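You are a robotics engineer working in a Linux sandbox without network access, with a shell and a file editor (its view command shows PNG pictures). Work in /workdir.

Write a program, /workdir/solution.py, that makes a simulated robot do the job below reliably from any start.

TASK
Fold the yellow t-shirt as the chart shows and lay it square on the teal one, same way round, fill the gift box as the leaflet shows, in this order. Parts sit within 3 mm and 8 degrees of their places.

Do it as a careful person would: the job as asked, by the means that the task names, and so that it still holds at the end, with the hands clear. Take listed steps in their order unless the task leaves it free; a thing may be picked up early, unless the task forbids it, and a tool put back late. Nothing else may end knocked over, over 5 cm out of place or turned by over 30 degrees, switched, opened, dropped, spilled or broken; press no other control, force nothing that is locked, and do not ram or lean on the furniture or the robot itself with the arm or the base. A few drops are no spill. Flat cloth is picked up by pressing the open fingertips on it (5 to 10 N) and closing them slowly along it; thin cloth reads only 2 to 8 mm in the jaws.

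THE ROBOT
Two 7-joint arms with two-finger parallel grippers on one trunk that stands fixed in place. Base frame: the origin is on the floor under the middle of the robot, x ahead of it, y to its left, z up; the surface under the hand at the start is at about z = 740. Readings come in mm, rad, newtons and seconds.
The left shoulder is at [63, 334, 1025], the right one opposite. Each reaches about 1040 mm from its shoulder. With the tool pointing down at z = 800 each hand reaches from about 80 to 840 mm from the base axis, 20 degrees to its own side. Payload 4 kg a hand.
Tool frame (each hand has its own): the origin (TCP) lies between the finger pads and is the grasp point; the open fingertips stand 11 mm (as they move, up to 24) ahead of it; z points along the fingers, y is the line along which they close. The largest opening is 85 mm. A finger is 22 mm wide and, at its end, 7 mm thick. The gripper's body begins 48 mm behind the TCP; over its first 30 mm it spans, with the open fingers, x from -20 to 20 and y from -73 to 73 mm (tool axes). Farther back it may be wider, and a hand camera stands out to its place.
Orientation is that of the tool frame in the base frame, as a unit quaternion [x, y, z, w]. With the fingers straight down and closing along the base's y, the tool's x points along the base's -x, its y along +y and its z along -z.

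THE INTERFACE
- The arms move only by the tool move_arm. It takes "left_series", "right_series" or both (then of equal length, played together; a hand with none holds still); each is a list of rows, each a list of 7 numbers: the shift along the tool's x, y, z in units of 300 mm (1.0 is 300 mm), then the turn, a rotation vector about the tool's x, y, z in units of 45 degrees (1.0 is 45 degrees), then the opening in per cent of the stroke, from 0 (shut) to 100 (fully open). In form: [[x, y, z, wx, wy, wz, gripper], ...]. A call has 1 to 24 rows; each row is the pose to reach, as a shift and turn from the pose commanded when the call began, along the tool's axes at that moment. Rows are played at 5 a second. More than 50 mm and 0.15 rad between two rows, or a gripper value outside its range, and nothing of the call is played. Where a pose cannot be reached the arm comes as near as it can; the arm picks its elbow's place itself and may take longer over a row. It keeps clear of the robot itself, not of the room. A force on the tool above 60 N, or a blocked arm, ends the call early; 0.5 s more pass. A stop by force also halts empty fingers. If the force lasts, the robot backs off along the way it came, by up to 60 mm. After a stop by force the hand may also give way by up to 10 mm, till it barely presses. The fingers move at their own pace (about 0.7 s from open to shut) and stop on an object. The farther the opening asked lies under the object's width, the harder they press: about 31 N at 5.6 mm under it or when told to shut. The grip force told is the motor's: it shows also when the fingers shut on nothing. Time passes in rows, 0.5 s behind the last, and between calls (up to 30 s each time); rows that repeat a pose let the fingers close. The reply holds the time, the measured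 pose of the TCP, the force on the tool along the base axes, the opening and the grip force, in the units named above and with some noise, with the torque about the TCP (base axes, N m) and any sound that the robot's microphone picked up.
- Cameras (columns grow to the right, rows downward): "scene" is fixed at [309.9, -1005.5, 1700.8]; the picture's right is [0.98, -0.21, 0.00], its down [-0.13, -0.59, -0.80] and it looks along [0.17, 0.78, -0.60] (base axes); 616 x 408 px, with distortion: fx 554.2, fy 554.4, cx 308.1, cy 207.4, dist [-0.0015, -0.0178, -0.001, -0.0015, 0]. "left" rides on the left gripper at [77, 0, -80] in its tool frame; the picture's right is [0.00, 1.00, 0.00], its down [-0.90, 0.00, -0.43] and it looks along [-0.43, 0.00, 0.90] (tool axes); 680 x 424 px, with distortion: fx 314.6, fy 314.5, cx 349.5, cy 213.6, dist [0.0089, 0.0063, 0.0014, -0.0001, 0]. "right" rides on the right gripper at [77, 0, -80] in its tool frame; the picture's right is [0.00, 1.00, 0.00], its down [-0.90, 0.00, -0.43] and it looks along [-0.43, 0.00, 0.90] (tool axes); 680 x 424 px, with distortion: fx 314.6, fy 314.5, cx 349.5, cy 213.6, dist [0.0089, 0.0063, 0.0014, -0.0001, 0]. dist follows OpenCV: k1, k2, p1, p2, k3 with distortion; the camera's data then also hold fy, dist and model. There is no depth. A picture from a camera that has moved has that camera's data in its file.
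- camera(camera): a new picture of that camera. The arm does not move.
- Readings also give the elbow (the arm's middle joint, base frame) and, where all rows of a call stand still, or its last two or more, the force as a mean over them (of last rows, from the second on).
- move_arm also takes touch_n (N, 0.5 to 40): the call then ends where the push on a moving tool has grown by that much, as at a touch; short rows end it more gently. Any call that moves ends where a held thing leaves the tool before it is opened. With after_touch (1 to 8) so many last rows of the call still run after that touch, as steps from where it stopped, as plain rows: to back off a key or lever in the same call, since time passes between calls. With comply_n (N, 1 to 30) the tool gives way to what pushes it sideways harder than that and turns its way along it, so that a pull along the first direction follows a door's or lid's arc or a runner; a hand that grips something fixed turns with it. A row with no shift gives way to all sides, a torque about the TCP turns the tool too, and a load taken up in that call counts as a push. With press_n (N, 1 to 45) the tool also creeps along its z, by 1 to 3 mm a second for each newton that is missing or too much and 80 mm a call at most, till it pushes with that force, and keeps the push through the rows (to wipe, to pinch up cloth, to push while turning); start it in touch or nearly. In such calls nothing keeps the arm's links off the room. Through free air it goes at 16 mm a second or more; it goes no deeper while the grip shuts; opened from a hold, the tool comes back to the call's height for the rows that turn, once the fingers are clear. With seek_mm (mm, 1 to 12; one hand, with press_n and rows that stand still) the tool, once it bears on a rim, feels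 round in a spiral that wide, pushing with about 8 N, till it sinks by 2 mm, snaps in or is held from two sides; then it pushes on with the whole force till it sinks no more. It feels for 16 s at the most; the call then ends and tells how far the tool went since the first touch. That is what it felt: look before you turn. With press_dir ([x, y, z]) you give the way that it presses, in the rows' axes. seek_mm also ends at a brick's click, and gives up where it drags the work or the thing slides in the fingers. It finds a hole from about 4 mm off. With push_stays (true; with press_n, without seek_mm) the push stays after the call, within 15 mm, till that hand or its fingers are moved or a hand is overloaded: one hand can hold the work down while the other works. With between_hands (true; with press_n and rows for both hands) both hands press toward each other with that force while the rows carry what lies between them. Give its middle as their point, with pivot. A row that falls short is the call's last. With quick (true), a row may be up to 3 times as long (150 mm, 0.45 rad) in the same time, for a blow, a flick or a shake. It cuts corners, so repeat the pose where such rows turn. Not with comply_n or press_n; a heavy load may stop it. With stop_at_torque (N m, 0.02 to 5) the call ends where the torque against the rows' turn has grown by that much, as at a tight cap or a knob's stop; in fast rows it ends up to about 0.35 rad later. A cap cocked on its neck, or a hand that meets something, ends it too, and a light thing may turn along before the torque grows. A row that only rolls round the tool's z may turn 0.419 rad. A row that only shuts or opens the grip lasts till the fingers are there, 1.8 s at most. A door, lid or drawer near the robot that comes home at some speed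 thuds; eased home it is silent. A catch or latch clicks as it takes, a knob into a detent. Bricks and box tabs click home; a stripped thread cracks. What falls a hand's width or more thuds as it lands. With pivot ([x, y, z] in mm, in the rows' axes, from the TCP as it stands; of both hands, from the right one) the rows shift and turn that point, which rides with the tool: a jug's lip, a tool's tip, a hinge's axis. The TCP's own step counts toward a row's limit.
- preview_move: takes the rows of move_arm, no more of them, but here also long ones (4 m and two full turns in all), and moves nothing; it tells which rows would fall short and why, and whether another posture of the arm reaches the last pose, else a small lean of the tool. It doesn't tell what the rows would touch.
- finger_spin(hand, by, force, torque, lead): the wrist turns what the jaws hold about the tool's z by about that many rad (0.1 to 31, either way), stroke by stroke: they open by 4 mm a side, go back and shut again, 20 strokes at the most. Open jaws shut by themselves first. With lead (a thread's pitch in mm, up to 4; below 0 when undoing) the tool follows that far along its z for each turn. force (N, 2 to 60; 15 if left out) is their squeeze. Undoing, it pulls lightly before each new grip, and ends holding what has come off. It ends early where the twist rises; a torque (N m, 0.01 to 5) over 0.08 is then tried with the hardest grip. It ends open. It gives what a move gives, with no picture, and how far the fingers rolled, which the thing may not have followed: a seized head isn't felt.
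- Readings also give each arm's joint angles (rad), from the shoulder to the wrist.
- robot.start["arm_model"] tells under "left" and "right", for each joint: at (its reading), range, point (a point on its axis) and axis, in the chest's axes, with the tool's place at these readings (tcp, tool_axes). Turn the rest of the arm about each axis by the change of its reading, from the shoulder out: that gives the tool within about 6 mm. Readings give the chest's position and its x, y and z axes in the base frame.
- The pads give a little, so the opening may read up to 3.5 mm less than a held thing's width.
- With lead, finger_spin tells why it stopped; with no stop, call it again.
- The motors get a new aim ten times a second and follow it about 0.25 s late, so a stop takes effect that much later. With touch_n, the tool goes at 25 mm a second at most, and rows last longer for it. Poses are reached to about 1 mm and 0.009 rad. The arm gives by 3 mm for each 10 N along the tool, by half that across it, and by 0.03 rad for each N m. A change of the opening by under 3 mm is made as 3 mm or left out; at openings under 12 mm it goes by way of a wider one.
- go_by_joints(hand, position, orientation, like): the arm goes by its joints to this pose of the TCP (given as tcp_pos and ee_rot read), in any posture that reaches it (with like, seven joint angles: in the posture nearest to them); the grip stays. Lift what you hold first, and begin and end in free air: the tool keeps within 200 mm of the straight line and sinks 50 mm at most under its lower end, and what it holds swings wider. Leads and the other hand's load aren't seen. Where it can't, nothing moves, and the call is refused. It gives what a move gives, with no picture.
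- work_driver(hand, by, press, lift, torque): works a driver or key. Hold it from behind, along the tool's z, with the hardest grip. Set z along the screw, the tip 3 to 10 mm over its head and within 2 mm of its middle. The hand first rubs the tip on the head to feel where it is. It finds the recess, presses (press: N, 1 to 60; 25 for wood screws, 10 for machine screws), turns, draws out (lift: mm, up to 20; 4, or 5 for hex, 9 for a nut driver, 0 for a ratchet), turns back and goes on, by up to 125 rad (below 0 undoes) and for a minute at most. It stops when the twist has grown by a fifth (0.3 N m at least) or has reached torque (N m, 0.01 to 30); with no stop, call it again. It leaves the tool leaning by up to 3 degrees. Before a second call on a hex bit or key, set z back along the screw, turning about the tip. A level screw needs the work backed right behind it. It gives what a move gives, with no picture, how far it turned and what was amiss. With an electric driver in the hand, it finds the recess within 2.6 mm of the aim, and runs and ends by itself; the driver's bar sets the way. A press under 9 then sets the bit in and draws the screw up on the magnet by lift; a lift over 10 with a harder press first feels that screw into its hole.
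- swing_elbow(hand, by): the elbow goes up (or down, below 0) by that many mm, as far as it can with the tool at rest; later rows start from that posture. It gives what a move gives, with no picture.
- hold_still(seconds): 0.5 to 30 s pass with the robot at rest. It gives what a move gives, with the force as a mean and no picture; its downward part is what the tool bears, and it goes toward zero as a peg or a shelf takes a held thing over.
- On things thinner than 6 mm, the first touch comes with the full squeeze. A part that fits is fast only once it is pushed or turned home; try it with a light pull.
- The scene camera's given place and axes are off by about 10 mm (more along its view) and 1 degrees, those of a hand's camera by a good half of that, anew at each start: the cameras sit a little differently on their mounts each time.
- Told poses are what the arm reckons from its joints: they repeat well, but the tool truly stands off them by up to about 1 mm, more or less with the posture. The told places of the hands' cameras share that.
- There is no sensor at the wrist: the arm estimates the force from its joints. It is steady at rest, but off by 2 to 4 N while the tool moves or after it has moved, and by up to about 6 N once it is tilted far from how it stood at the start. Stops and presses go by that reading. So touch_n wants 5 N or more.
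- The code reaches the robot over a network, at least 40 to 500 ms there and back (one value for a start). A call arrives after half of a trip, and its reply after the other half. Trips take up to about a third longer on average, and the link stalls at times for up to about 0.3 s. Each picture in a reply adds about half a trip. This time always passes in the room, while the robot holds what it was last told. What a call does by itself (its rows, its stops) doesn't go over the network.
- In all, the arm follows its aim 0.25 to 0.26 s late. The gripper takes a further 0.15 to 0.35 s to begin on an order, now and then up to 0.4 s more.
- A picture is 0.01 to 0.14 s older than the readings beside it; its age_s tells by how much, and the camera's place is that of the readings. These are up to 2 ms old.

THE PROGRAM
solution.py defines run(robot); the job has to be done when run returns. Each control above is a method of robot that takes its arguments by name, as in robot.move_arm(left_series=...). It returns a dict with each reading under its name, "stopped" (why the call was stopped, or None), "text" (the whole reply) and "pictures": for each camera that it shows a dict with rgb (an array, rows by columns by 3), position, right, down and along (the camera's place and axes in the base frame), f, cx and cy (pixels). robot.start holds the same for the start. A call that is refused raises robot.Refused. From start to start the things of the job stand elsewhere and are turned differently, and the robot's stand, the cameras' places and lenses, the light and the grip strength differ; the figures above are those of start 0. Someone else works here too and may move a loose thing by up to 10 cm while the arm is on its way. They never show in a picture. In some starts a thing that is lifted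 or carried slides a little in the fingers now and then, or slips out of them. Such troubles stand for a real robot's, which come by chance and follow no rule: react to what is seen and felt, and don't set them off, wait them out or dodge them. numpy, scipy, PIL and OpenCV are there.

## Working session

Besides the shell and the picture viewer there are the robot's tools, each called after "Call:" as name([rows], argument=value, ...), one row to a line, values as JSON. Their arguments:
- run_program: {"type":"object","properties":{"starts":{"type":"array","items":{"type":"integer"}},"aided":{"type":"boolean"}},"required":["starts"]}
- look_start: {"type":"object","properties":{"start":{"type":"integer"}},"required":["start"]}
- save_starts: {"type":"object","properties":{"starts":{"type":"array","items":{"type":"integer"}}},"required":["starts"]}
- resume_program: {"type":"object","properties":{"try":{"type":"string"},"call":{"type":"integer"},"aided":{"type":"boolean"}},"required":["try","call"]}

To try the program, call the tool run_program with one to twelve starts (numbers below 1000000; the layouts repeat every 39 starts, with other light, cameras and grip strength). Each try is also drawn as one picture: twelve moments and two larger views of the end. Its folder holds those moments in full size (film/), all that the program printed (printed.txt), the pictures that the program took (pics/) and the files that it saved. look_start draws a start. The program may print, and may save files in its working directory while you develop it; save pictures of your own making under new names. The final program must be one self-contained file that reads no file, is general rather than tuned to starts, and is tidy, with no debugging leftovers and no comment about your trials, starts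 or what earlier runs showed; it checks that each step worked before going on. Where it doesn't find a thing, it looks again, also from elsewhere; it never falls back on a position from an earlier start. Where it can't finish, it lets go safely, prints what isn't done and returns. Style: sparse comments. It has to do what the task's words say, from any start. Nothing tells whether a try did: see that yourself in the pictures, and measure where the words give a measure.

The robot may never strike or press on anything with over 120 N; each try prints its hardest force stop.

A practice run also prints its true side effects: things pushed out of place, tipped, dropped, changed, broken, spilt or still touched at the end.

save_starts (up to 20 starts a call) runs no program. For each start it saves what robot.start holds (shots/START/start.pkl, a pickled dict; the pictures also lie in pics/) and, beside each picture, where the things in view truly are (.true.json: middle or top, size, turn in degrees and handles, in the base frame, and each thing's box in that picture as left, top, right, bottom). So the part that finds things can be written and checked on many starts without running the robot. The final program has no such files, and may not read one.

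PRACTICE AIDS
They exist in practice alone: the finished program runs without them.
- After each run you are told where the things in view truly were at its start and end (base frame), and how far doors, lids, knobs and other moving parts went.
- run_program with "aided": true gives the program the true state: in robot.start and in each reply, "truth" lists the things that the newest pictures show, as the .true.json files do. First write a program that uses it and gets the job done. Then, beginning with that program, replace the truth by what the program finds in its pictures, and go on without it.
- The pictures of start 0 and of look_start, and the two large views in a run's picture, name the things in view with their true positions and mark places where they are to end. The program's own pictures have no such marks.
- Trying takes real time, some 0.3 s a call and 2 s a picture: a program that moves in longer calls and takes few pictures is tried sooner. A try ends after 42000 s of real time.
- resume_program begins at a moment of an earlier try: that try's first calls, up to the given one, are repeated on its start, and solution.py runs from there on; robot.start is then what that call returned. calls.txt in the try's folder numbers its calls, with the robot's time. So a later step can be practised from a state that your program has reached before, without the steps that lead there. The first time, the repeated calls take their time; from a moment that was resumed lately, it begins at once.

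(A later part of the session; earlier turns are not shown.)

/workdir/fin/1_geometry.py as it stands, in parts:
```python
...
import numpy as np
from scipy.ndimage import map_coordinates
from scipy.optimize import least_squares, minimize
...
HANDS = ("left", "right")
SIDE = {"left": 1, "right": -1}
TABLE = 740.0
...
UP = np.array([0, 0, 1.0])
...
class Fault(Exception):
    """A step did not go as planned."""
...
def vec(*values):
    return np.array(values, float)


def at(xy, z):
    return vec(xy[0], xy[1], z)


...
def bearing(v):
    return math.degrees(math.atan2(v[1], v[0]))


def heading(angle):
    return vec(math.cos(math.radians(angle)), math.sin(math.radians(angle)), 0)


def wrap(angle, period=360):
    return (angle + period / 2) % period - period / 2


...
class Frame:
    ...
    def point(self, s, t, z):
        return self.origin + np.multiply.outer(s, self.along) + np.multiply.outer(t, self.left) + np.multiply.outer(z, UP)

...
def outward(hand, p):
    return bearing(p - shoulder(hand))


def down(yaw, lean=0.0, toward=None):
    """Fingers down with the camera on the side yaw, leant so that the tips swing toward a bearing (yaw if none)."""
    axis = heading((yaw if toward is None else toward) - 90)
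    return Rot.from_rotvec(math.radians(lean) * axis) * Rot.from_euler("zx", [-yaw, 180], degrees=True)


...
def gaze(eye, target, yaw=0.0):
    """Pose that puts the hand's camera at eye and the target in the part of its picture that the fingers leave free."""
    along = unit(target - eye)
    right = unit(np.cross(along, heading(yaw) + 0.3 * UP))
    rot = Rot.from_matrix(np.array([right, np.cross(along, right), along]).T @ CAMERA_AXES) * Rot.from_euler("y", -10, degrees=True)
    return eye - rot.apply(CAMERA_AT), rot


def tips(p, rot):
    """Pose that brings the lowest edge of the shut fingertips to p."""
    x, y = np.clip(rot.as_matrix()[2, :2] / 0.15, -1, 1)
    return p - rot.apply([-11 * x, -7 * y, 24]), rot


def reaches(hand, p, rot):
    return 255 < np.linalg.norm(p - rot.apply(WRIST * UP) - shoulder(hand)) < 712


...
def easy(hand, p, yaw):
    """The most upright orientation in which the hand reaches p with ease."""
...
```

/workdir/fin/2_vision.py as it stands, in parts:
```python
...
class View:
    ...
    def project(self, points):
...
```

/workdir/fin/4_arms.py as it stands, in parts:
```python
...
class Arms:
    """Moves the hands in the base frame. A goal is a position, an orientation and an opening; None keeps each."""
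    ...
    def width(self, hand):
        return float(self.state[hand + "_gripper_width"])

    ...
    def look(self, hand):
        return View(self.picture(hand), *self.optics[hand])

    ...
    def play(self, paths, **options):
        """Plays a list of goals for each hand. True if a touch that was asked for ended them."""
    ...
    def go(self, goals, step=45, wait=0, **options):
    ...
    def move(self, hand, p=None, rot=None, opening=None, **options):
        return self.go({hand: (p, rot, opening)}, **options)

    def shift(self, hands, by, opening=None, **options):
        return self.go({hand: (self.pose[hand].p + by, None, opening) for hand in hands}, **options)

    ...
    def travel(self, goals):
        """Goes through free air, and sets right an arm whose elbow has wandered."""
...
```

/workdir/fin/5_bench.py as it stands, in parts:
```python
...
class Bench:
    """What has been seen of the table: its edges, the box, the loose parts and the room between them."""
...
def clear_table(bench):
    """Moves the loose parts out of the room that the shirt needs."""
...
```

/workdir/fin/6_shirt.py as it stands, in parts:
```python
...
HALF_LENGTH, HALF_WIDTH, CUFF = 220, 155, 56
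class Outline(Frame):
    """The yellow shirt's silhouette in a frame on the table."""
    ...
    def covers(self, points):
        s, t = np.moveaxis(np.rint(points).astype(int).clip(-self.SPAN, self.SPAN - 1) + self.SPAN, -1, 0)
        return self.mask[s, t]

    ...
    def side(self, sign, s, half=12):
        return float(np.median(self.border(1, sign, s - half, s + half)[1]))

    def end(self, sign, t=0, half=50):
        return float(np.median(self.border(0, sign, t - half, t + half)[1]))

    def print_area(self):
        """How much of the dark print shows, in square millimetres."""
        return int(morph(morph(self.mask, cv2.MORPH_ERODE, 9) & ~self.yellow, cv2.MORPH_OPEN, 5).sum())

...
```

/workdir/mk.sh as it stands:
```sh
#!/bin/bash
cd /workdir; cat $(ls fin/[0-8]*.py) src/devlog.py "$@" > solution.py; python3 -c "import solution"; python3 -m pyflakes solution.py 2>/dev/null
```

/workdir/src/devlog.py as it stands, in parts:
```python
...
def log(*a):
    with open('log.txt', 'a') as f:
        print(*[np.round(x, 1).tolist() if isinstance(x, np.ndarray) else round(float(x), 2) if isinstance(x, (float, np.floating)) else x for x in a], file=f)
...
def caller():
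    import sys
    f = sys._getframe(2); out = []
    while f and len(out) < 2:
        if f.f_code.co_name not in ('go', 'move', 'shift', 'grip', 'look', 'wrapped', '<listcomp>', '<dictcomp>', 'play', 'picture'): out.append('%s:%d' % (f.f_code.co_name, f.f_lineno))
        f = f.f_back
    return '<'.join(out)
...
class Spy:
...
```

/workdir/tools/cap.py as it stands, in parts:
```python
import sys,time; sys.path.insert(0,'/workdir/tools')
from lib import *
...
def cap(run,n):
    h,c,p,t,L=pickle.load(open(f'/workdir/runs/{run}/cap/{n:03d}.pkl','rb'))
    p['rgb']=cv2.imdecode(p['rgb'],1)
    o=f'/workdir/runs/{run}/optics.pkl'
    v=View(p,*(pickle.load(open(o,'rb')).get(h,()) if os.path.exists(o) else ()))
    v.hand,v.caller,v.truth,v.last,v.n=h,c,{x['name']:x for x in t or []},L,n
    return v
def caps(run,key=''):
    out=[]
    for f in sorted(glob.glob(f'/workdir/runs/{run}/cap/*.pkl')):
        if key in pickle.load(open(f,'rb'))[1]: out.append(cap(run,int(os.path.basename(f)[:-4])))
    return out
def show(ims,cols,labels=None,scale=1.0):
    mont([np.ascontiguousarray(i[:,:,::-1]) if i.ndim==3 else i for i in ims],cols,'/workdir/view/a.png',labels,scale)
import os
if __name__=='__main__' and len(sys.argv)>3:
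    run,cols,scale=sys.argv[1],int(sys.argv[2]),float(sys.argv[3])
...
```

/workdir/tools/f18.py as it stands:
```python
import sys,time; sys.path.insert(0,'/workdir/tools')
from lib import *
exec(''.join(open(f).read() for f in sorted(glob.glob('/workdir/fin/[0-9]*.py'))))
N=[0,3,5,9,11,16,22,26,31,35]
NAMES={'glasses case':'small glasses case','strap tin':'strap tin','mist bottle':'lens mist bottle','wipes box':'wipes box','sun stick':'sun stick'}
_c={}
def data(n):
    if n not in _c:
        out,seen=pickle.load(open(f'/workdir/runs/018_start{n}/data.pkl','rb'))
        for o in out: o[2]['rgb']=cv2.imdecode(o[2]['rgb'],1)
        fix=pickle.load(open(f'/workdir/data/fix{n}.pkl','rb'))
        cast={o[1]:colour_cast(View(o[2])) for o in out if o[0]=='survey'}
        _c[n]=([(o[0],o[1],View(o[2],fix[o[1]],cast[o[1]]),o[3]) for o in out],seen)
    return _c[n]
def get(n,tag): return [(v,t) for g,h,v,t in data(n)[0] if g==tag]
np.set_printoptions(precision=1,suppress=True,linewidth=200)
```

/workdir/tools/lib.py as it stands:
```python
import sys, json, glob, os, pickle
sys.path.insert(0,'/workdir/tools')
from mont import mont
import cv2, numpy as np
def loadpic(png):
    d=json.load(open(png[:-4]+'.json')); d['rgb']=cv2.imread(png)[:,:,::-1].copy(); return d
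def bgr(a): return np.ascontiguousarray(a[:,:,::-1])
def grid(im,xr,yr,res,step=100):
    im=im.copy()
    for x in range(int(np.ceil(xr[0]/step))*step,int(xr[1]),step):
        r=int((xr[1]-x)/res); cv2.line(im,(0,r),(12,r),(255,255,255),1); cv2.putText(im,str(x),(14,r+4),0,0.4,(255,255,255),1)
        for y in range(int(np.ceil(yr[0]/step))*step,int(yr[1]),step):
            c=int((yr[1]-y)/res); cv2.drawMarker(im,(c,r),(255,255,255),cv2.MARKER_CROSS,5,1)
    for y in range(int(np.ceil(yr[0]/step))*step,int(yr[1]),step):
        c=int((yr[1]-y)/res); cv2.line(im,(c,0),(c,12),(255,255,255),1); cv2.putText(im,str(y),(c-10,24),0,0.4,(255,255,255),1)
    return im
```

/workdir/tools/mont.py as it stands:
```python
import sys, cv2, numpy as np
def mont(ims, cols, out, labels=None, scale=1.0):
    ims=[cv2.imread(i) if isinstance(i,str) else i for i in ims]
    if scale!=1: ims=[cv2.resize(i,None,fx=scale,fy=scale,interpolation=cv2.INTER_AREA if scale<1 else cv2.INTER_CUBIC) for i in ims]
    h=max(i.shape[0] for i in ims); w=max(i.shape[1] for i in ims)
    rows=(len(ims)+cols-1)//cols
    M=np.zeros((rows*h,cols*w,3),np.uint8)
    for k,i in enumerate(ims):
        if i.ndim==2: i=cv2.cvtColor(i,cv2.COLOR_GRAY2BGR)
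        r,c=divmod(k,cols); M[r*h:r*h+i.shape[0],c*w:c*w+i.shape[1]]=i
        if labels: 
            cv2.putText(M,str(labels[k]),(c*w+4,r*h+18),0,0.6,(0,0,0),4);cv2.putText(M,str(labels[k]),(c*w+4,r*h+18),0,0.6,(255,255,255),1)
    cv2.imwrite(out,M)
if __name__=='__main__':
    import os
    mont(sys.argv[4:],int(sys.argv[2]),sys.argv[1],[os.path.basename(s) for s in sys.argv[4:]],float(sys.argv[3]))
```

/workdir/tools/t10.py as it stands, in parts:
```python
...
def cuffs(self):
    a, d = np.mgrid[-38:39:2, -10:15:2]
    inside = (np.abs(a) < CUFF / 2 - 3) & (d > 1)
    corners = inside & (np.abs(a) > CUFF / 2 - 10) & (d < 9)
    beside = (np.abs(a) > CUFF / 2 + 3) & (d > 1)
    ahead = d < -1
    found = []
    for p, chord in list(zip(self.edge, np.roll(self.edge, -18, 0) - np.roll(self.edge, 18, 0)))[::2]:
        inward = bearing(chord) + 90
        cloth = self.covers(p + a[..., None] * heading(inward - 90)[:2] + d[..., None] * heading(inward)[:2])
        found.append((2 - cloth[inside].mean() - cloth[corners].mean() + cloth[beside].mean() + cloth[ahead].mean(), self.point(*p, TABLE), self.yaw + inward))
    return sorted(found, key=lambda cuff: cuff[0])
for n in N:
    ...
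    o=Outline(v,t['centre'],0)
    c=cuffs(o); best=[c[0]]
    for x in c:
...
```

```bash
cd /workdir; python3 - <<'EOF'
s=open('fin/6_shirt.py').read()
old=s[s.index("        a, d = np.mgrid[-38:39:2"):s.index("        return sorted(found, key=lambda cuff")]
new='''        a, d = np.mgrid[-38:39:2, -10:15:2]
        inside, beside = (np.abs(a) < CUFF / 2 - 3) & (d > 1), (np.abs(a) > CUFF / 2 + 3) & (d > 1)
        corners = inside & (np.abs(a) > CUFF / 2 - 10) & (d < 9)
        edge, found = uniform_filter1d(self.edge, 13, 0, mode="wrap"), []
        for p, chord in list(zip(edge, np.roll(edge, -14, 0) - np.roll(edge, 14, 0)))[::2]:
            inward = bearing(chord) + 90
            cloth = self.covers(p + a[..., None] * heading(inward - 90)[:2] + d[..., None] * heading(inward)[:2])
            misfit = 2 - cloth[inside].mean() - cloth[corners].mean() + cloth[beside].mean() + cloth[d < -1].mean()
            found.append((misfit, self.point(*p, TABLE), self.yaw + inward))
'''
open('fin/6_shirt.py','w').write(s.replace(old,new))
s=open('fin/1_geometry.py').read()
open('fin/1_geometry.py','w').write(s.replace("import map_coordinates","import map_coordinates, uniform_filter1d"))
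s=open('tools/t10.py').read()
open('tools/t10.py','w').write(s.replace("c=cuffs(o)","c=o.cuffs()"))
EOF
python3 tools/t10.py | cut -c1-200
cat > fin/7_unfold.py <<'EOF'


# Spreading the shirt out

CLOTH = TABLE + 2.5
Grip = namedtuple("Grip", "p rot slide")


def overlook(bench, target, z, yaw=0, level=TABLE + 4):
    """The shirt's outline as the left hand sees it from this height."""
    eye = vec(min(target[0] - 20, 560 + 0.6 * (1370 - z)), target[1], z)
    aside = vec(bench.front + 220, min(target[1], bench.line) - 420, 1060), down(40)
    bench.arms.travel({"left": (*gaze(eye, at(target, TABLE)), 100), "right": (*aside, 100)})
    return Outline(bench.arms.look("left"), target, yaw, level)


def upright(hand, p, yaw):
    return down(yaw, next((lean for lean in range(0, 56, 4) if reaches(hand, *tips(p, down(yaw, lean)))), 0))


def check_hold(arms, hands):
    if min(arms.width(hand) for hand in hands) < 0.7:
        raise Fault("the shirt is not in the fingers")


def squeeze(arms, hands):
    weak = [hand for hand in hands if arms.state[hand + "_grasp_force"] < 12]
    if weak:
        arms.play({hand: [(*arms.pose[hand], opening) for opening in (4, 0)] for hand in weak})
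    check_hold(arms, hands)


def pinch(arms, grips, opening=40):
    """Sets the open fingertips on the cloth, and shuts them while the hands slide."""
    arms.go({hand: (*tips(grip.p + 45 * UP, grip.rot), opening) for hand, grip in grips.items()})
    arms.go({hand: tips(grip.p, grip.rot) for hand, grip in grips.items()}, step=20)
    arms.play({hand: [(*tips(grip.p + grip.slide * k / 3, grip.rot), opening * max(2 - k, 0) / 3) for k in range(4)]
               for hand, grip in grips.items()})
    arms.shift(grips, 6 * UP)
    squeeze(arms, grips)


def carry(bench, x, z, half, yaws, **options):
    """Takes both hands to x and z, either side of the line along which the shirt is laid."""
    places = {hand: vec(x, bench.line + k * half, z) for hand, k in SIDE.items()}
    bench.arms.go({hand: (p, easy(hand, p, yaw)) for (hand, p), yaw in zip(places.items(), yaws)}, **options)
    check_hold(bench.arms, HANDS)


def leave(arms, opening=50):
    arms.grip(HANDS, opening)
    arms.go({hand: (arms.pose[hand].p + vec(0, 20 * k, 120),) for hand, k in SIDE.items()})


def sideways(target, toward, distance, z, lean=88):
    return at(target - distance * heading(toward), z), down(toward, lean)


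def hang_by_cuff(bench, p, inward):
    arms = bench.arms
    p, out = at(p + 6 * heading(inward), CLOTH), outward("left", p)
    yaw = out + wrap(inward - out, 180)
    pinch(arms, {"left": Grip(p, upright("left", p, yaw), np.zeros(3))})
    arms.move("left", at(p, 1000), easy("left", at(p, 1000), yaw))
    top = vec(540, bench.line - 40, 1380)
    arms.go({"left": (top, down(20, 45, 5)), "right": sideways(top + vec(35, 0, 0), 110, 280, 990)}, wait=8)
    check_hold(arms, ["left"])
    return top + vec(35, 0, 0)


def lay_by_cuffs(bench):
    arms, yaws = bench.arms, (-90, 90)
    arms.go({"left": (vec(600, bench.line + 130, 1280), down(-90, 30, -20)), "right": (vec(600, bench.line - 150, 1080), down(90, 50, 70))})
    carry(bench, bench.front + 520, 1100, 200, yaws, wait=2)
    for x, z in ((490, 1020), (220, 830), (120, 790)):
        carry(bench, bench.front + x, z, 200, yaws, step=40)
    leave(arms)


def lay_by_hem(bench, body):
    arms, grips = bench.arms, {}
    for hand, k in SIDE.items():
        hem = body.end(1, k * 110, 20)
        p = body.point(hem - 10, body.side(k, hem - 25) - 14 * k, CLOTH)
        grips[hand] = Grip(p, upright(hand, p, outward(hand, p)), np.zeros(3))
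    arms.go({hand: (*tips(grip.p + 150 * UP, grip.rot), 40) for hand, grip in grips.items()})
    pinch(arms, grips)
    carry(bench, bench.front + 300, 1000, 122, (-20, 40))
    carry(bench, max(bench.front + 60, 330), 1200, 122, (-20, 40), wait=3)
    carry(bench, max(bench.front + 100, 370), 1090, 122, (-20, 40), step=35)
    for x, z in ((420, 830), (500, 785)):
        carry(bench, bench.front + x, z, 122, (-10, 35), step=40)
    leave(arms)
EOF
cat > src/d23.py <<'EOF'


def corners():
    return np.array(TRUTH['yellow t-shirt']['own_corners'])

def run(robot):
    arms = Arms(Spy(robot))
    bench = Bench(arms)
    pickle.dump(arms.optics, open('optics.pkl', 'wb'))
    clear_table(bench)
    log('front', bench.front, 'end', bench.end, 'line', bench.line, 'box', bench.box.origin)
    place = vec(bench.front + 310, bench.line, TABLE)
    o = overlook(bench, place, 1370)
    o = overlook(bench, o.middle, 1080)
    misfit, p, inward = o.cuffs()[0]
    log('cuff', misfit, p, inward, corners())
    axis = hang_by_cuff(bench, p, inward)
    arms.look('right'); log('hang', corners())
    for toward, z in ((85, 990), (60, 990), (75, 1200)):
        arms.move('right', *sideways(axis, toward, 280, z), wait=1)
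        arms.look('right'); log('hang', corners())
    g = corners()[2] + vec(0, 5, 20)
    arms.move('right', g - vec(0, 100, -15), down(90, 80), 70, wait=1); arms.look('right')
    g = corners()[2] + vec(0, 5, 20)
    arms.move('right', g, step=35, wait=1); arms.look('right')
    arms.grip(['right'], 0); squeeze(arms, ['right']); arms.look('right')
    lay_by_cuffs(bench)
    o = overlook(bench, place, 1370); log('laid', corners())
    body = o.body()
    log('body', body and (body.origin, body.yaw), o.print_area(), int(o.mask.sum()))
    if body:
        lay_by_hem(bench, body)
        o = overlook(bench, place, 1370); log('laid', corners())
        body = o.body()
        log('body', body and (body.origin, body.yaw), o.print_area(), int(o.mask.sum()))
EOF
./mk.sh src/d23.py; grep -n "own_corners" -r shots/0/*.json shots/0/pics/*.true.json | head -2 | cut -c1-400
```

```text
[('survey', 'left'), ('survey', 'right'), ('heap', 'left'), ('pocket', 'right'), ('pocket', 'right'), ('pocket', 'right'), ('pocket', 'right'), ('case', 'left'), ('tin', 'right'), ('bottle', 'right'),
0 [(np.float64(0.0), array([526.7, 406. ]), -11), (np.float64(0.054), array([579. , 479.5]), -57), (np.float64(0.095), array([536. , 281.6]), 55)]
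3 [(np.float64(0.0), array([597.1, 319. ]), 3), (np.float64(0.071), array([628.4, 405. ]), -41), (np.float64(0.118), array([639. , 202.2]), 69)]
5 [(np.float64(0.0), array([724.3, 287. ]), -38), (np.float64(0.107), array([803. , 328.5]), -82), (np.float64(0.141), array([676.9, 170. ]), 29)]
9 [(np.float64(0.018), array([547.2, 434. ]), -38), (np.float64(0.107), array([628. , 476.6]), -82), (np.float64(0.123), array([500.4, 319. ]), 30)]
11 [(np.float64(0.018), array([575.8, 335. ]), -38), (np.float64(0.097), array([528.6, 219. ]), 28), (np.float64(0.161), array([657. , 376.8]), -82)]
16 [(np.float64(0.0), array([477.6, 380. ]), -13), (np.float64(0.089), array([481., 255.]), 53), (np.float64(0.107), array([532. , 450.7]), -58)]
22 [(np.float64(0.018), array([612.9, 357. ]), -11), (np.float64(0.084), array([622. , 232.2]), 55), (np.float64(0.089), array([665. , 430.3]), -57)]
26 [(np.float64(0.0), array([501.5, 299. ]), -15), (np.float64(0.102), array([501.8, 174.2]), 51), (np.float64(0.107), array([559. , 368.3]), -61)]
31 [(np.float64(0.0), array([563.2, 393. ]), -30), (np.float64(0.089), array([639. , 447.7]), -74), (np.float64(0.123), array([533.4, 275. ]), 37)]
35 [(np.float64(0.0), array([606., 243.]), -21), (np.float64(0.125), array([668. , 305.8]), -65), (np.float64(0.135), array([594.9, 118. ]), 46)]
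shots/0/pics/000_left.true.json:1:{"time_s": 0.0, "things": [{"name": "yellow t-shirt", "centre": [623.0, 363.0, 761.0], "corners": [[720.0, 418.0, 744.0], [600.0, 490.0, 755.0], [515.0, 294.0, 747.0], [612.0, 256.0, 754.0]], "top_z": 808.0, "own_corners": [[588.0, 358.0, 751.0], [614.0, 366.0, 741.0], [649.0, 314.0, 741.0], [543.0, 419.0, 741.0]], "lies_open": 0.22, "neck": [657.0, 413.0, 743.0],
shots/0/pics/000_right.true.json:1:{"time_s": 0.0, "things": [{"name": "yellow t-shirt", "centre": [623.0, 363.0, 761.0], "corners": [[720.0, 418.0, 744.0], [600.0, 490.0, 755.0], [515.0, 294.0, 747.0], [612.0, 256.0, 754.0]], "top_z": 808.0, "own_corners": [[588.0, 358.0, 751.0], [614.0, 366.0, 741.0], [649.0, 314.0, 741.0], [543.0, 419.0, 741.0]], "lies_open": 0.22, "neck": [657.0, 413.0, 743.0]grep: shots/0/*.json: No such file or directory
```

Call:
run_program(starts=[3,5,16,15], aided=true)

```text
start 3: the program crashed; ended at 146 s after 74 calls; force stops 0; side effects: gb tee is still touched; picture: runs/023_start3/film.png
truly, at the start (base frame, mm): yellow t-shirt middle [701.0, 305.0, 761.0], its own corners (two of the hem, then the upper outer ends) [[668.0, 290.0, 750.0], [691.0, 305.0, 741.0], [738.0, 264.0, 741.0], [609.0, 338.0, 741.0]], the middle of its top edge [720.0, 362.0, 743.0], 22% lying open; small glasses case middle [446.0, -35.0, 759.0], turned -37.0 degrees; strap tin middle [527.0, -340.0, 757.0], turned 36.0 degrees; lens mist bottle middle [551.0, -203.0, 783.0], turned -74.0 degrees; sun stick middle [494.0, -407.0, 771.0], turned -70.0 degrees; wipes box middle [689.0, 61.0, 770.0], turned -51.0 degrees; blue cloth middle [666.0, -492.0, 762.0], its own corners [[679.0, -545.0, 740.0], [778.0, -497.0, 740.0], [721.0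, -546.0, 771.0], [630.0, -425.0, 740.0]], 20% lying open; gift box middle [720.0, -230.0, 754.0], turned -90.0 degrees
truly, at the end (base frame, mm): yellow t-shirt middle [575.0, 214.0, 1146.0], its own corners (two of the hem, then the upper outer ends) [[622.0, 228.0, 1093.0], [552.0, 256.0, 940.0], [574.0, 222.0, 941.0], [566.0, 209.0, 1362.0]], the middle of its top edge [647.0, 177.0, 1149.0], 12% lying open; small glasses case middle [411.0, -613.0, 759.0], turned -130.0 degrees; strap tin middle [527.0, -340.0, 757.0], turned 36.0 degrees; lens mist bottle middle [551.0, -203.0, 783.0], turned -74.0 degrees; sun stick middle [494.0, -407.0, 771.0], turned -70.0 degrees; wipes box middle [465.0, -174.0, 770.0], turned -105.0 degrees; folded teal t-shirt middle [717.0, -175.0, 754.0], turned -90.0 degrees; gift box middle [720.0, -230.0, 754.0], turned -90.0 degrees
Traceback (most recent call last):
  File "solution.py", line 1119, in run
    arms.move('right', *sideways(axis, toward, 280, z), wait=1)
    ~~~~~~~~~^^^^^^^^^^^^^^^^^^^^^^^^^^^^^^^^^^^^^^^^^^^^^^^^^^
  File "solution.py", line 529, in move
    return self.go({hand: (p, rot, opening)}, **options)
           ~~~~~~~^^^^^^^^^^^^^^^^^^^^^^^^^^^^^^^^^^^^^^
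  File "solution.py", line 525, in go
    return self.play({hand: [(*pose, end[2]) for pose in between(hand, self.pose[hand], end, n)] + [end] * wait
           ~~~~~~~~~^^^^^^^^^^^^^^^^^^^^^^^^^^^^^^^^^^^^^^^^^^^^^^^^^^^^^^^^^^^^^^^^^^^^^^^^^^^^^^^^^^^^^^^^^^^
  File "solution.py", line 512, in play
    raise Fault(trouble)
<run_path>.Fault: stopped in row 5 (right hand): the arm was blocked (upper arm on something outside); the commanded pose is now the measured one

start 5: the program crashed; ended at 121 s after 67 calls; force stops 0; side effects: gb tee is still touched; picture: runs/023_start5/film.png
truly, at the start (base frame, mm): yellow t-shirt middle [790.0, 206.0, 761.0], its own corners (two of the hem, then the upper outer ends) [[755.0, 217.0, 750.0], [783.0, 213.0, 741.0], [791.0, 150.0, 741.0], [743.0, 292.0, 741.0]], the middle of its top edge [842.0, 235.0, 743.0], 22% lying open; small glasses case middle [537.0, -241.0, 759.0], turned 75.0 degrees; strap tin middle [562.0, -63.0, 757.0], turned -29.0 degrees; lens mist bottle middle [569.0, -376.0, 783.0], turned -76.0 degrees; sun stick middle [598.0, -150.0, 771.0], turned 143.0 degrees; wipes box middle [636.0, 7.0, 770.0], turned -13.0 degrees; gift box middle [770.0, -280.0, 754.0], turned -90.0 degrees; folded teal t-shirt middle [767.0, -225.0, 754.0], turned -90.0 degrees
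truly, at the end (base frame, mm): yellow t-shirt middle [574.0, 165.0, 1143.0], its own corners (two of the hem, then the upper outer ends) [[626.0, 212.0, 1091.0], [538.0, 200.0, 936.0], [584.0, 185.0, 941.0], [563.0, 161.0, 1356.0]], the middle of its top edge [628.0, 107.0, 1147.0], 12% lying open; small glasses case middle [537.0, -241.0, 759.0], turned 75.0 degrees; strap tin middle [495.0, -444.0, 757.0], turned -80.0 degrees; lens mist bottle middle [569.0, -376.0, 783.0], turned -76.0 degrees; sun stick middle [598.0, -150.0, 771.0], turned 143.0 degrees; folded teal t-shirt middle [767.0, -225.0, 754.0], turned -90.0 degrees
Traceback (most recent call last):
  File "solution.py", line 1119, in run
    arms.move('right', *sideways(axis, toward, 280, z), wait=1)
    ~~~~~~~~~^^^^^^^^^^^^^^^^^^^^^^^^^^^^^^^^^^^^^^^^^^^^^^^^^^
  File "solution.py", line 529, in move
    return self.go({hand: (p, rot, opening)}, **options)
           ~~~~~~~^^^^^^^^^^^^^^^^^^^^^^^^^^^^^^^^^^^^^^
  File "solution.py", line 525, in go
    return self.play({hand: [(*pose, end[2]) for pose in between(hand, self.pose[hand], end, n)] + [end] * wait
           ~~~~~~~~~^^^^^^^^^^^^^^^^^^^^^^^^^^^^^^^^^^^^^^^^^^^^^^^^^^^^^^^^^^^^^^^^^^^^^^^^^^^^^^^^^^^^^^^^^^^
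  File "solution.py", line 512, in play
    raise Fault(trouble)
<run_path>.Fault: a pose was out of reach

start 16: the program ran to its end; ended at 162 s after 78 calls; force stops 0; side effects: none; picture: runs/023_start16/film.png
truly, at the start (base frame, mm): yellow t-shirt middle [570.0, 333.0, 761.0], its own corners (two of the hem, then the upper outer ends) [[534.0, 329.0, 751.0], [561.0, 336.0, 741.0], [593.0, 282.0, 741.0], [492.0, 393.0, 741.0]], the middle of its top edge [606.0, 381.0, 743.0], 22% lying open; small glasses case middle [481.0, 63.0, 759.0], turned -2.0 degrees; strap tin middle [380.0, -28.0, 757.0], turned -139.0 degrees; lens mist bottle middle [497.0, -281.0, 783.0], turned 100.0 degrees; sun stick middle [430.0, -297.0, 771.0], turned -106.0 degrees; wipes box middle [439.0, -121.0, 770.0], turned -151.0 degrees; folded teal t-shirt middle [667.0, -25.0, 754.0], turned -90.0 degrees; blue cloth middle [616.0, -342.0, 762.0], its own corners [[629.0, -395.0, 740.0], [728.0, -347.0, 740.0], [671.0, -396.0, 771.0], [580.0, -275.0, 740.0]], 20% lying open; gift box middle [670.0, -80.0, 754.0], turned -90.0 degrees
truly, at the end (base frame, mm): yellow t-shirt middle [481.0, 297.0, 746.0], its own corners (two of the hem, then the upper outer ends) [[700.0, 438.0, 744.0], [702.0, 163.0, 752.0], [407.0, 116.0, 741.0], [381.0, 464.0, 741.0]], the middle of its top edge [283.0, 295.0, 743.0], 89% lying open; small glasses case middle [326.0, -209.0, 759.0], turned -66.0 degrees; strap tin middle [380.0, -28.0, 757.0], turned -139.0 degrees; lens mist bottle middle [497.0, -281.0, 783.0], turned 100.0 degrees; sun stick middle [430.0, -297.0, 771.0], turned -106.0 degrees; wipes box middle [439.0, -121.0, 770.0], turned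 -151.0 degrees; gift box middle [670.0, -80.0, 754.0], turned -90.0 degrees; folded teal t-shirt middle [667.0, -25.0, 754.0], turned -90.0 degrees; blue cloth middle [616.0, -342.0, 762.0], its own corners [[629.0, -395.0, 740.0], [728.0, -347.0, 740.0], [671.0, -396.0, 771.0], [580.0, -275.0, 740.0]], 20% lying open

start 15: the program ran to its end; ended at 185 s after 101 calls; force stops 0; side effects: none; picture: runs/023_start15/film.png
truly, at the start (base frame, mm): yellow t-shirt middle [596.0, 487.0, 761.0], its own corners (two of the hem, then the upper outer ends) [[562.0, 500.0, 750.0], [589.0, 494.0, 741.0], [592.0, 431.0, 741.0], [556.0, 576.0, 741.0]], the middle of its top edge [650.0, 511.0, 743.0], 23% lying open; small glasses case middle [424.0, 112.0, 759.0], turned 122.0 degrees; strap tin middle [324.0, -43.0, 757.0], turned 92.0 degrees; lens mist bottle middle [471.0, -180.0, 783.0], turned -168.0 degrees; sun stick middle [480.0, -92.0, 771.0], turned -97.0 degrees; wipes box middle [490.0, 307.0, 770.0], turned 41.0 degrees; gift box middle [670.0, -30.0, 754.0], turned -90.0 degrees; folded teal t-shirt middle [667.0, 25.0, 754.0], turned -90.0 degrees; blue cloth middle [616.0, -292.0, 762.0], its own corners [[629.0, -345.0, 740.0], [728.0, -297.0, 740.0], [671.0, -346.0, 771.0], [580.0, -225.0, 740.0]], 20% lying open
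truly, at the end (base frame, mm): yellow t-shirt middle [487.0, 348.0, 746.0], its own corners (two of the hem, then the upper outer ends) [[709.0, 482.0, 743.0], [708.0, 202.0, 751.0], [415.0, 167.0, 741.0], [358.0, 495.0, 776.0]], the middle of its top edge [294.0, 352.0, 744.0], 88% lying open; small glasses case middle [392.0, -290.0, 759.0], turned 97.0 degrees; strap tin middle [324.0, -43.0, 757.0], turned 92.0 degrees; lens mist bottle middle [471.0, -180.0, 783.0], turned -168.0 degrees; sun stick middle [480.0, -92.0, 771.0], turned -97.0 degrees; wipes box middle [446.0, 0.0, 770.0], turned 90.0 degrees; gift box middle [670.0, -30.0, 754.0], turned -90.0 degrees; folded teal t-shirt middle [667.0, 25.0, 754.0], turned -90.0 degrees; blue cloth middle [616.0, -292.0, 762.0], its own corners [[629.0, -345.0, 740.0], [728.0, -297.0, 740.0], [671.0, -346.0, 771.0], [580.0, -225.0, 740.0]], 20% lying open
```

```bash
cd /workdir; for s in 3 5; do tail -14 runs/023_start$s/log.txt | cut -c1-330; echo; done; grep -n -A60 "^cuff" runs/023_start16/log.txt | cut -c1-250; rm -f view/a.png; python3 - <<'EOF'
exec(open('/workdir/tools/cap.py').read().split("import os\nif __name__")[0].replace("import sys,time","import os,sys,time"))
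ims=[];L=[]
for s in (3,5,16,15):
    vs=[v for v in caps('023_start%d'%s) if v.hand=='right' and v.caller.startswith('run')][:4]
    vs+= [vs[-1]]*(4-len(vs))
    for v in vs:
        im=v.rgb.copy()
        for k,c in enumerate(v.truth['yellow t-shirt']['own_corners']):
            cv2.circle(im,tuple(v.project(c).astype(int).tolist()),4,[(0,0,255),(0,0,255),(255,0,0),(255,0,0)][k],-1)
        ims.append(im[:,130:570]); L.append('%d %d'%(s,v.n))
show(ims,4,L,0.85)
EOF
```

```text
cuff 0.0 [597.4, 321.9, 740.0] 4.09 [[668.0, 290.0, 750.0], [691.0, 305.0, 741.0], [738.0, 264.0, 741.0], [609.0, 338.0, 741.0]]
64 t116 r96 move pinch:979<hang_by_cuff:1007 | l [603.6, 321.8, 811.8] F[-1, -2, 3] w34.1 g0
65 t117 r101 move pinch:980<hang_by_cuff:1007 | l [603.9, 322.5, 767.6] F[-3, -2, 6] w34.1 g0
66 t124 r254 move pinch:981<hang_by_cuff:1007 | l [604.3, 321.9, 768.6] F[-2, -4, 5] w6.4 g12
67 t125 r276 move pinch:983<hang_by_cuff:1007 | l [603.0, 321.7, 771.8] F[0, -5, 0] w5.9 g12
68 t131 r427 move squeeze:973<pinch:984 | l [603.2, 321.6, 772.0] F[0, -5, 0] w5.9 g12
69 t133 r459 move hang_by_cuff:1008<run:1116 | l [603.0, 322.0, 999.8] F[0, -3, 1] w5.9 g11
70 t138 r561 move hang_by_cuff:1010<run:1116 | l [539.3, 204.4, 1379.6] F[-2, 0, 2] w5.9 g12 | r [671.4, -57.8, 991.2] F[-2, -1, 0] w85.1 g0
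71 t138 r564 came run:1117<<module>:75 right
hang [[621.0, 232.0, 1093.0], [546.0, 258.0, 940.0], [573.0, 226.0, 941.0], [566.0, 209.0, 1362.0]]
72 t141 r583 move run:1119<<module>:75 | r [551.2, -73.6, 991.2] F[-1, 1, 0] w85.1 g0
73 t141 r585 came run:1120<<module>:75 right
hang [[622.0, 228.0, 1093.0], [552.0, 256.0, 940.0], [574.0, 222.0, 941.0], [566.0, 209.0, 1362.0]]
74 t146 r637 move run:1119<<module>:75 | r [452.7, -42.2, 996.2] F[-3, 1, 0] w85.1 g0 !! right hand out of reach, approached as far as the arm can: row 4 (row 4: joint 4 at its end (1 is at the shoulder); short by 7.0 mm and 0.017 rad) / the right upper arm leant on something, up to 73 N / hardest press of base, trunk or arm so 

57 t102 r90 came overlook:958<run:1113 left
cuff 0.02 [724.5, 285.6, 740.0] -37.15 [[755.0, 217.0, 750.0], [783.0, 213.0, 741.0], [791.0, 150.0, 741.0], [743.0, 292.0, 741.0]]
58 t104 r91 move pinch:979<hang_by_cuff:1007 | l [729.4, 282.3, 811.5] F[-1, 0, 1] w34.4 g0
59 t105 r95 move pinch:980<hang_by_cuff:1007 | l [729.8, 282.2, 767.3] F[-2, 1, 1] w34.4 g0
60 t107 r144 move pinch:981<hang_by_cuff:1007 | l [730.2, 281.8, 768.9] F[0, 0, 3] w5.9 g14
61 t108 r170 move pinch:983<hang_by_cuff:1007 | l [728.9, 282.3, 771.9] F[-1, -1, 1] w5.9 g14
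62 t110 r203 move hang_by_cuff:1008<run:1116 | l [729.1, 282.0, 1000.8] F[-1, 0, 2] w5.2 g26
63 t115 r291 move hang_by_cuff:1010<run:1116 | l [540.3, 155.5, 1380.1] F[-2, 0, 0] w4.9 g26 | r [670.9, -107.9, 990.1] F[2, 0, 2] w85.1 g0
64 t115 r294 came run:1117<<module>:75 right
hang [[627.0, 217.0, 1092.0], [536.0, 207.0, 937.0], [587.0, 194.0, 942.0], [563.0, 161.0, 1356.0]]
65 t118 r326 move run:1119<<module>:75 | r [550.7, -124.3, 990.1] F[4, 2, 3] w85.1 g0
66 t118 r328 came run:1120<<module>:75 right
hang [[626.0, 213.0, 1091.0], [538.0, 201.0, 936.0], [584.0, 187.0, 941.0], [562.0, 160.0, 1356.0]]
67 t121 r400 move run:1119<<module>:75 | r [440.9, -89.3, 990.4] F[3, 2, 3] w85.1 g0 !! right hand out of reach, approached as far as the arm can: row 4 (row 4: joint 4 at its end (1 is at the shoulder); short by 7.0 mm and 0.017 rad)

63:cuff 0.0 [478.4, 380.0, 740.0] -14.63 [[534.0, 329.0, 751.0], [561.0, 336.0, 741.0], [593.0, 282.0, 741.0], [492.0, 393.0, 741.0]]
64-36 t63 r57 move pinch:979<hang_by_cuff:1007 | l [484.9, 378.2, 811.3] F[-1, 1, 0] w34.3 g0
65-37 t65 r64 move pinch:980<hang_by_cuff:1007 | l [484.8, 378.6, 767.3] F[0, 1, 7] w34.3 g1
66-38 t72 r201 move pinch:981<hang_by_cuff:1007 | l [485.4, 378.3, 768.7] F[0, 0, 6] w5.9 g16
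67-39 t73 r211 move pinch:983<hang_by_cuff:1007 | l [484.0, 379.0, 772.7] F[-1, 0, 1] w5.9 g16
68-40 t75 r251 move hang_by_cuff:1008<run:1116 | l [485.1, 378.2, 999.1] F[-1, 1, 0] w5.9 g16
69-41 t81 r333 move hang_by_cuff:1010<run:1116 | l [540.3, 249.4, 1379.3] F[1, 2, 0] w4.8 g40 | r [671.2, -13.4, 989.8] F[1, 1, 0] w85.1 g0
70-42 t81 r338 came run:1117<<module>:75 right
71-hang [[605.0, 289.0, 1092.0], [551.0, 305.0, 939.0], [580.0, 247.0, 945.0], [567.0, 251.0, 1357.0]]
72-43 t83 r387 move run:1119<<module>:75 | r [550.9, -30.1, 990.5] F[3, 2, 2] w85.1 g0
73-44 t83 r392 came run:1120<<module>:75 right
74-hang [[606.0, 286.0, 1092.0], [554.0, 301.0, 938.0], [581.0, 242.0, 946.0], [567.0, 251.0, 1357.0]]
75-45 t88 r469 move run:1119<<module>:75 | r [437.0, 7.4, 990.0] F[2, 0, 1] w85.1 g0
76-46 t88 r475 came run:1120<<module>:75 right
77-hang [[607.0, 286.0, 1092.0], [555.0, 301.0, 938.0], [581.0, 242.0, 946.0], [567.0, 251.0, 1357.0]]
78-47 t91 r519 move run:1119<<module>:75 | r [502.4, -21.2, 1200.4] F[2, 1, 2] w85.1 g0
79-48 t91 r523 came run:1120<<module>:75 right
80-hang [[607.0, 286.0, 1092.0], [555.0, 301.0, 938.0], [581.0, 242.0, 946.0], [567.0, 251.0, 1357.0]]
81-49 t94 r556 move run:1122<<module>:75 | r [581.0, 147.2, 980.6] F[2, 1, 1] w60.1 g0
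82-50 t94 r559 came run:1122<<module>:75 right
83-51 t95 r573 move run:1124<<module>:75 | r [580.6, 247.1, 966.2] F[0, 0, 0] w60.1 g0
84-52 t95 r575 came run:1124<<module>:75 right
85-53 t101 r647 move run:1125<<module>:75 | r [580.7, 246.8, 966.4] F[0, 0, 0] w3.3 g9
86-54 t103 r671 move squeeze:973<run:1125 | r [580.7, 246.8, 966.4] F[0, 0, 0] w2.4 g40
87-55 t103 r674 came run:1125<<module>:75 right
88-56 t108 r731 move lay_by_cuffs:1017<run:1126 | l [599.4, 419.0, 1280.3] F[1, 0, 0] w4.4 g40 | r [600.4, 139.2, 1080.5] F[0, 2, 2] w2.4 g40
89-57 t110 r754 move carry:990<lay_by_cuffs:1018 | l [715.5, 489.4, 1100.8] F[0, 1, 0] w4.4 g40 | r [715.5, 89.3, 1100.0] F[0, 0, 0] w2.4 g40
90-58 t111 r771 move carry:990<lay_by_cuffs:1020 | l [684.4, 489.1, 1020.0] F[-2, 0, 0] w4.4 g39 | r [685.5, 89.5, 1019.5] F[-1, 0, 0] w2.4 g40
91-59 t114 r802 move carry:990<lay_by_cuffs:1020 | l [414.2, 489.2, 830.5] F[0, 0, 0] w4.4 g40 | r [414.5, 89.3, 829.9] F[0, 1, 0] w2.4 g40
92-60 t116 r825 move carry:990<lay_by_cuffs:1020 | l [316.5, 489.7, 789.1] F[-1, 0, 0] w4.4 g40 | r [316.3, 89.8, 790.2] F[-1, 0, 0] w2.4 g40
93-61 t118 r845 move leave:995<lay_by_cuffs:1021 | l [314.9, 490.0, 789.5] F[0, 0, 0] w42.5 g0 | r [316.1, 89.6, 790.0] F[0, 0, 0] w42.5 g0
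94-62 t120 r850 move leave:996<lay_by_cuffs:1021 | l [314.5, 509.3, 909.9] F[-1, 0, 0] w42.5 g0 | r [314.9, 69.9, 909.1] F[-1, 0, 1] w42.5 g0
95-63 t124 r852 move travel:557<overlook:957 | l [435.8, 289.0, 1269.9] F[-1, 1, 1] w85.1 g0 | r [415.2, -130.1, 1059.6] F[0, -1, -1] w85.1 g0
96-64 t124 r853 came overlook:958<run:1127 left
97-laid [[598.0, 444.0, 744.0], [595.0, 140.0, 750.0], [318.0, 57.0, 758.0], [319.0, 481.0, 742.0]]
98-body (array([383.02347924, 296.71329749,   0.        ]), -1.2613249690480757) 0 96289
99-65 t128 r855 move lay_by_hem:1030<run:1131 | l [591.0, 435.7, 917.3] F[0, 1, 0] w33.7 g0 | r [592.8, 150.8, 917.6] F[0, 0, 2] w33.7 g0
100-66 t129 r856 move pinch:979<lay_by_hem:1031 | l [591.2, 435.3, 812.0] F[0, 1, 1] w33.7 g0 | r [592.6, 151.3, 813.0] F[0, 1, -1] w33.7 g0
101-67 t132 r865 move pinch:980<lay_by_hem:1031 | l [591.4, 435.5, 766.6] F[0, 0, 2] w33.7 g0 | r [592.7, 151.2, 766.5] F[0, 0, 2] w33.7 g0
102-68 t143 r982 move pinch:981<lay_by_hem:1031 | l [591.2, 435.4, 767.2] F[0, 1, 4] w4.0 g15 | r [592.9, 152.2, 766.7] F[0, 0, 2] w2.4 g17
103-69 t144 r990 move pinch:983<lay_by_hem:1031 | l [591.3, 436.1, 772.1] F[0, 1, 0] w4.0 g16 | r [592.5, 151.5, 772.2] F[-1, 0, 0] w2.4 g16
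104-70 t146 r1004 move carry:990<lay_by_hem:1032 | l [494.6, 411.8, 1000.5] F[0, 0, 0] w4.0 g16 | r [495.2, 167.4, 999.4] F[-1, 1, 0] w2.4 g17
105-71 t148 r1028 move carry:990<lay_by_hem:1033 | l [330.2, 411.3, 1199.9] F[0, 1, 0] w4.0 g15 | r [330.2, 167.5, 1199.8] F[2, -1, -2] w2.4 g16
106-72 t150 r1053 move carry:990<lay_by_hem:1034 | l [370.3, 411.4, 1089.8] F[0, 1, 1] w4.0 g15 | r [370.8, 167.7, 1089.7] F[-1, 1, -1] w2.4 g16
107-73 t153 r1094 move carry:990<lay_by_hem:1036 | l [615.4, 411.4, 829.5] F[-1, 1, 1] w4.0 g15 | r [615.5, 168.0, 831.3] F[0, -1, -1] w2.4 g16
108-74 t155 r1111 move carry:990<lay_by_hem:1036 | l [694.4, 411.8, 785.7] F[-1, 1, 0] w4.0 g16 | r [695.4, 168.0, 784.8] F[0, 0, 0] w2.4 g16
109-75 t157 r1121 move leave:995<lay_by_hem:1037 | l [694.4, 411.8, 785.7] F[-1, 1, 0] w42.9 g0 | r [695.3, 167.9, 784.5] F[0, 0, 0] w42.5 g0
110-76 t159 r1123 move leave:996<lay_by_hem:1037 | l [694.9, 432.2, 905.2] F[0, 0, 2] w42.9 g0 | r [695.3, 148.1, 905.3] F[0, -1, 1] w42.5 g0
111-77 t162 r1125 move travel:557<overlook:957 | l [436.1, 289.6, 1269.8] F[0, 1, 2] w84.7 g0 | r [415.0, -130.2, 1060.0] F[0, 0, 1] w84.7 g0
112-78 t162 r1126 came overlook:958<run:1132 left
113-laid [[700.0, 438.0, 744.0], [702.0, 163.0, 752.0], [407.0, 116.0, 741.0], [381.0, 464.0, 741.0]]
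114-body (array([486.70831366, 295.56567193,   0.        ]), -0.8905994186218322) 0 134977
```

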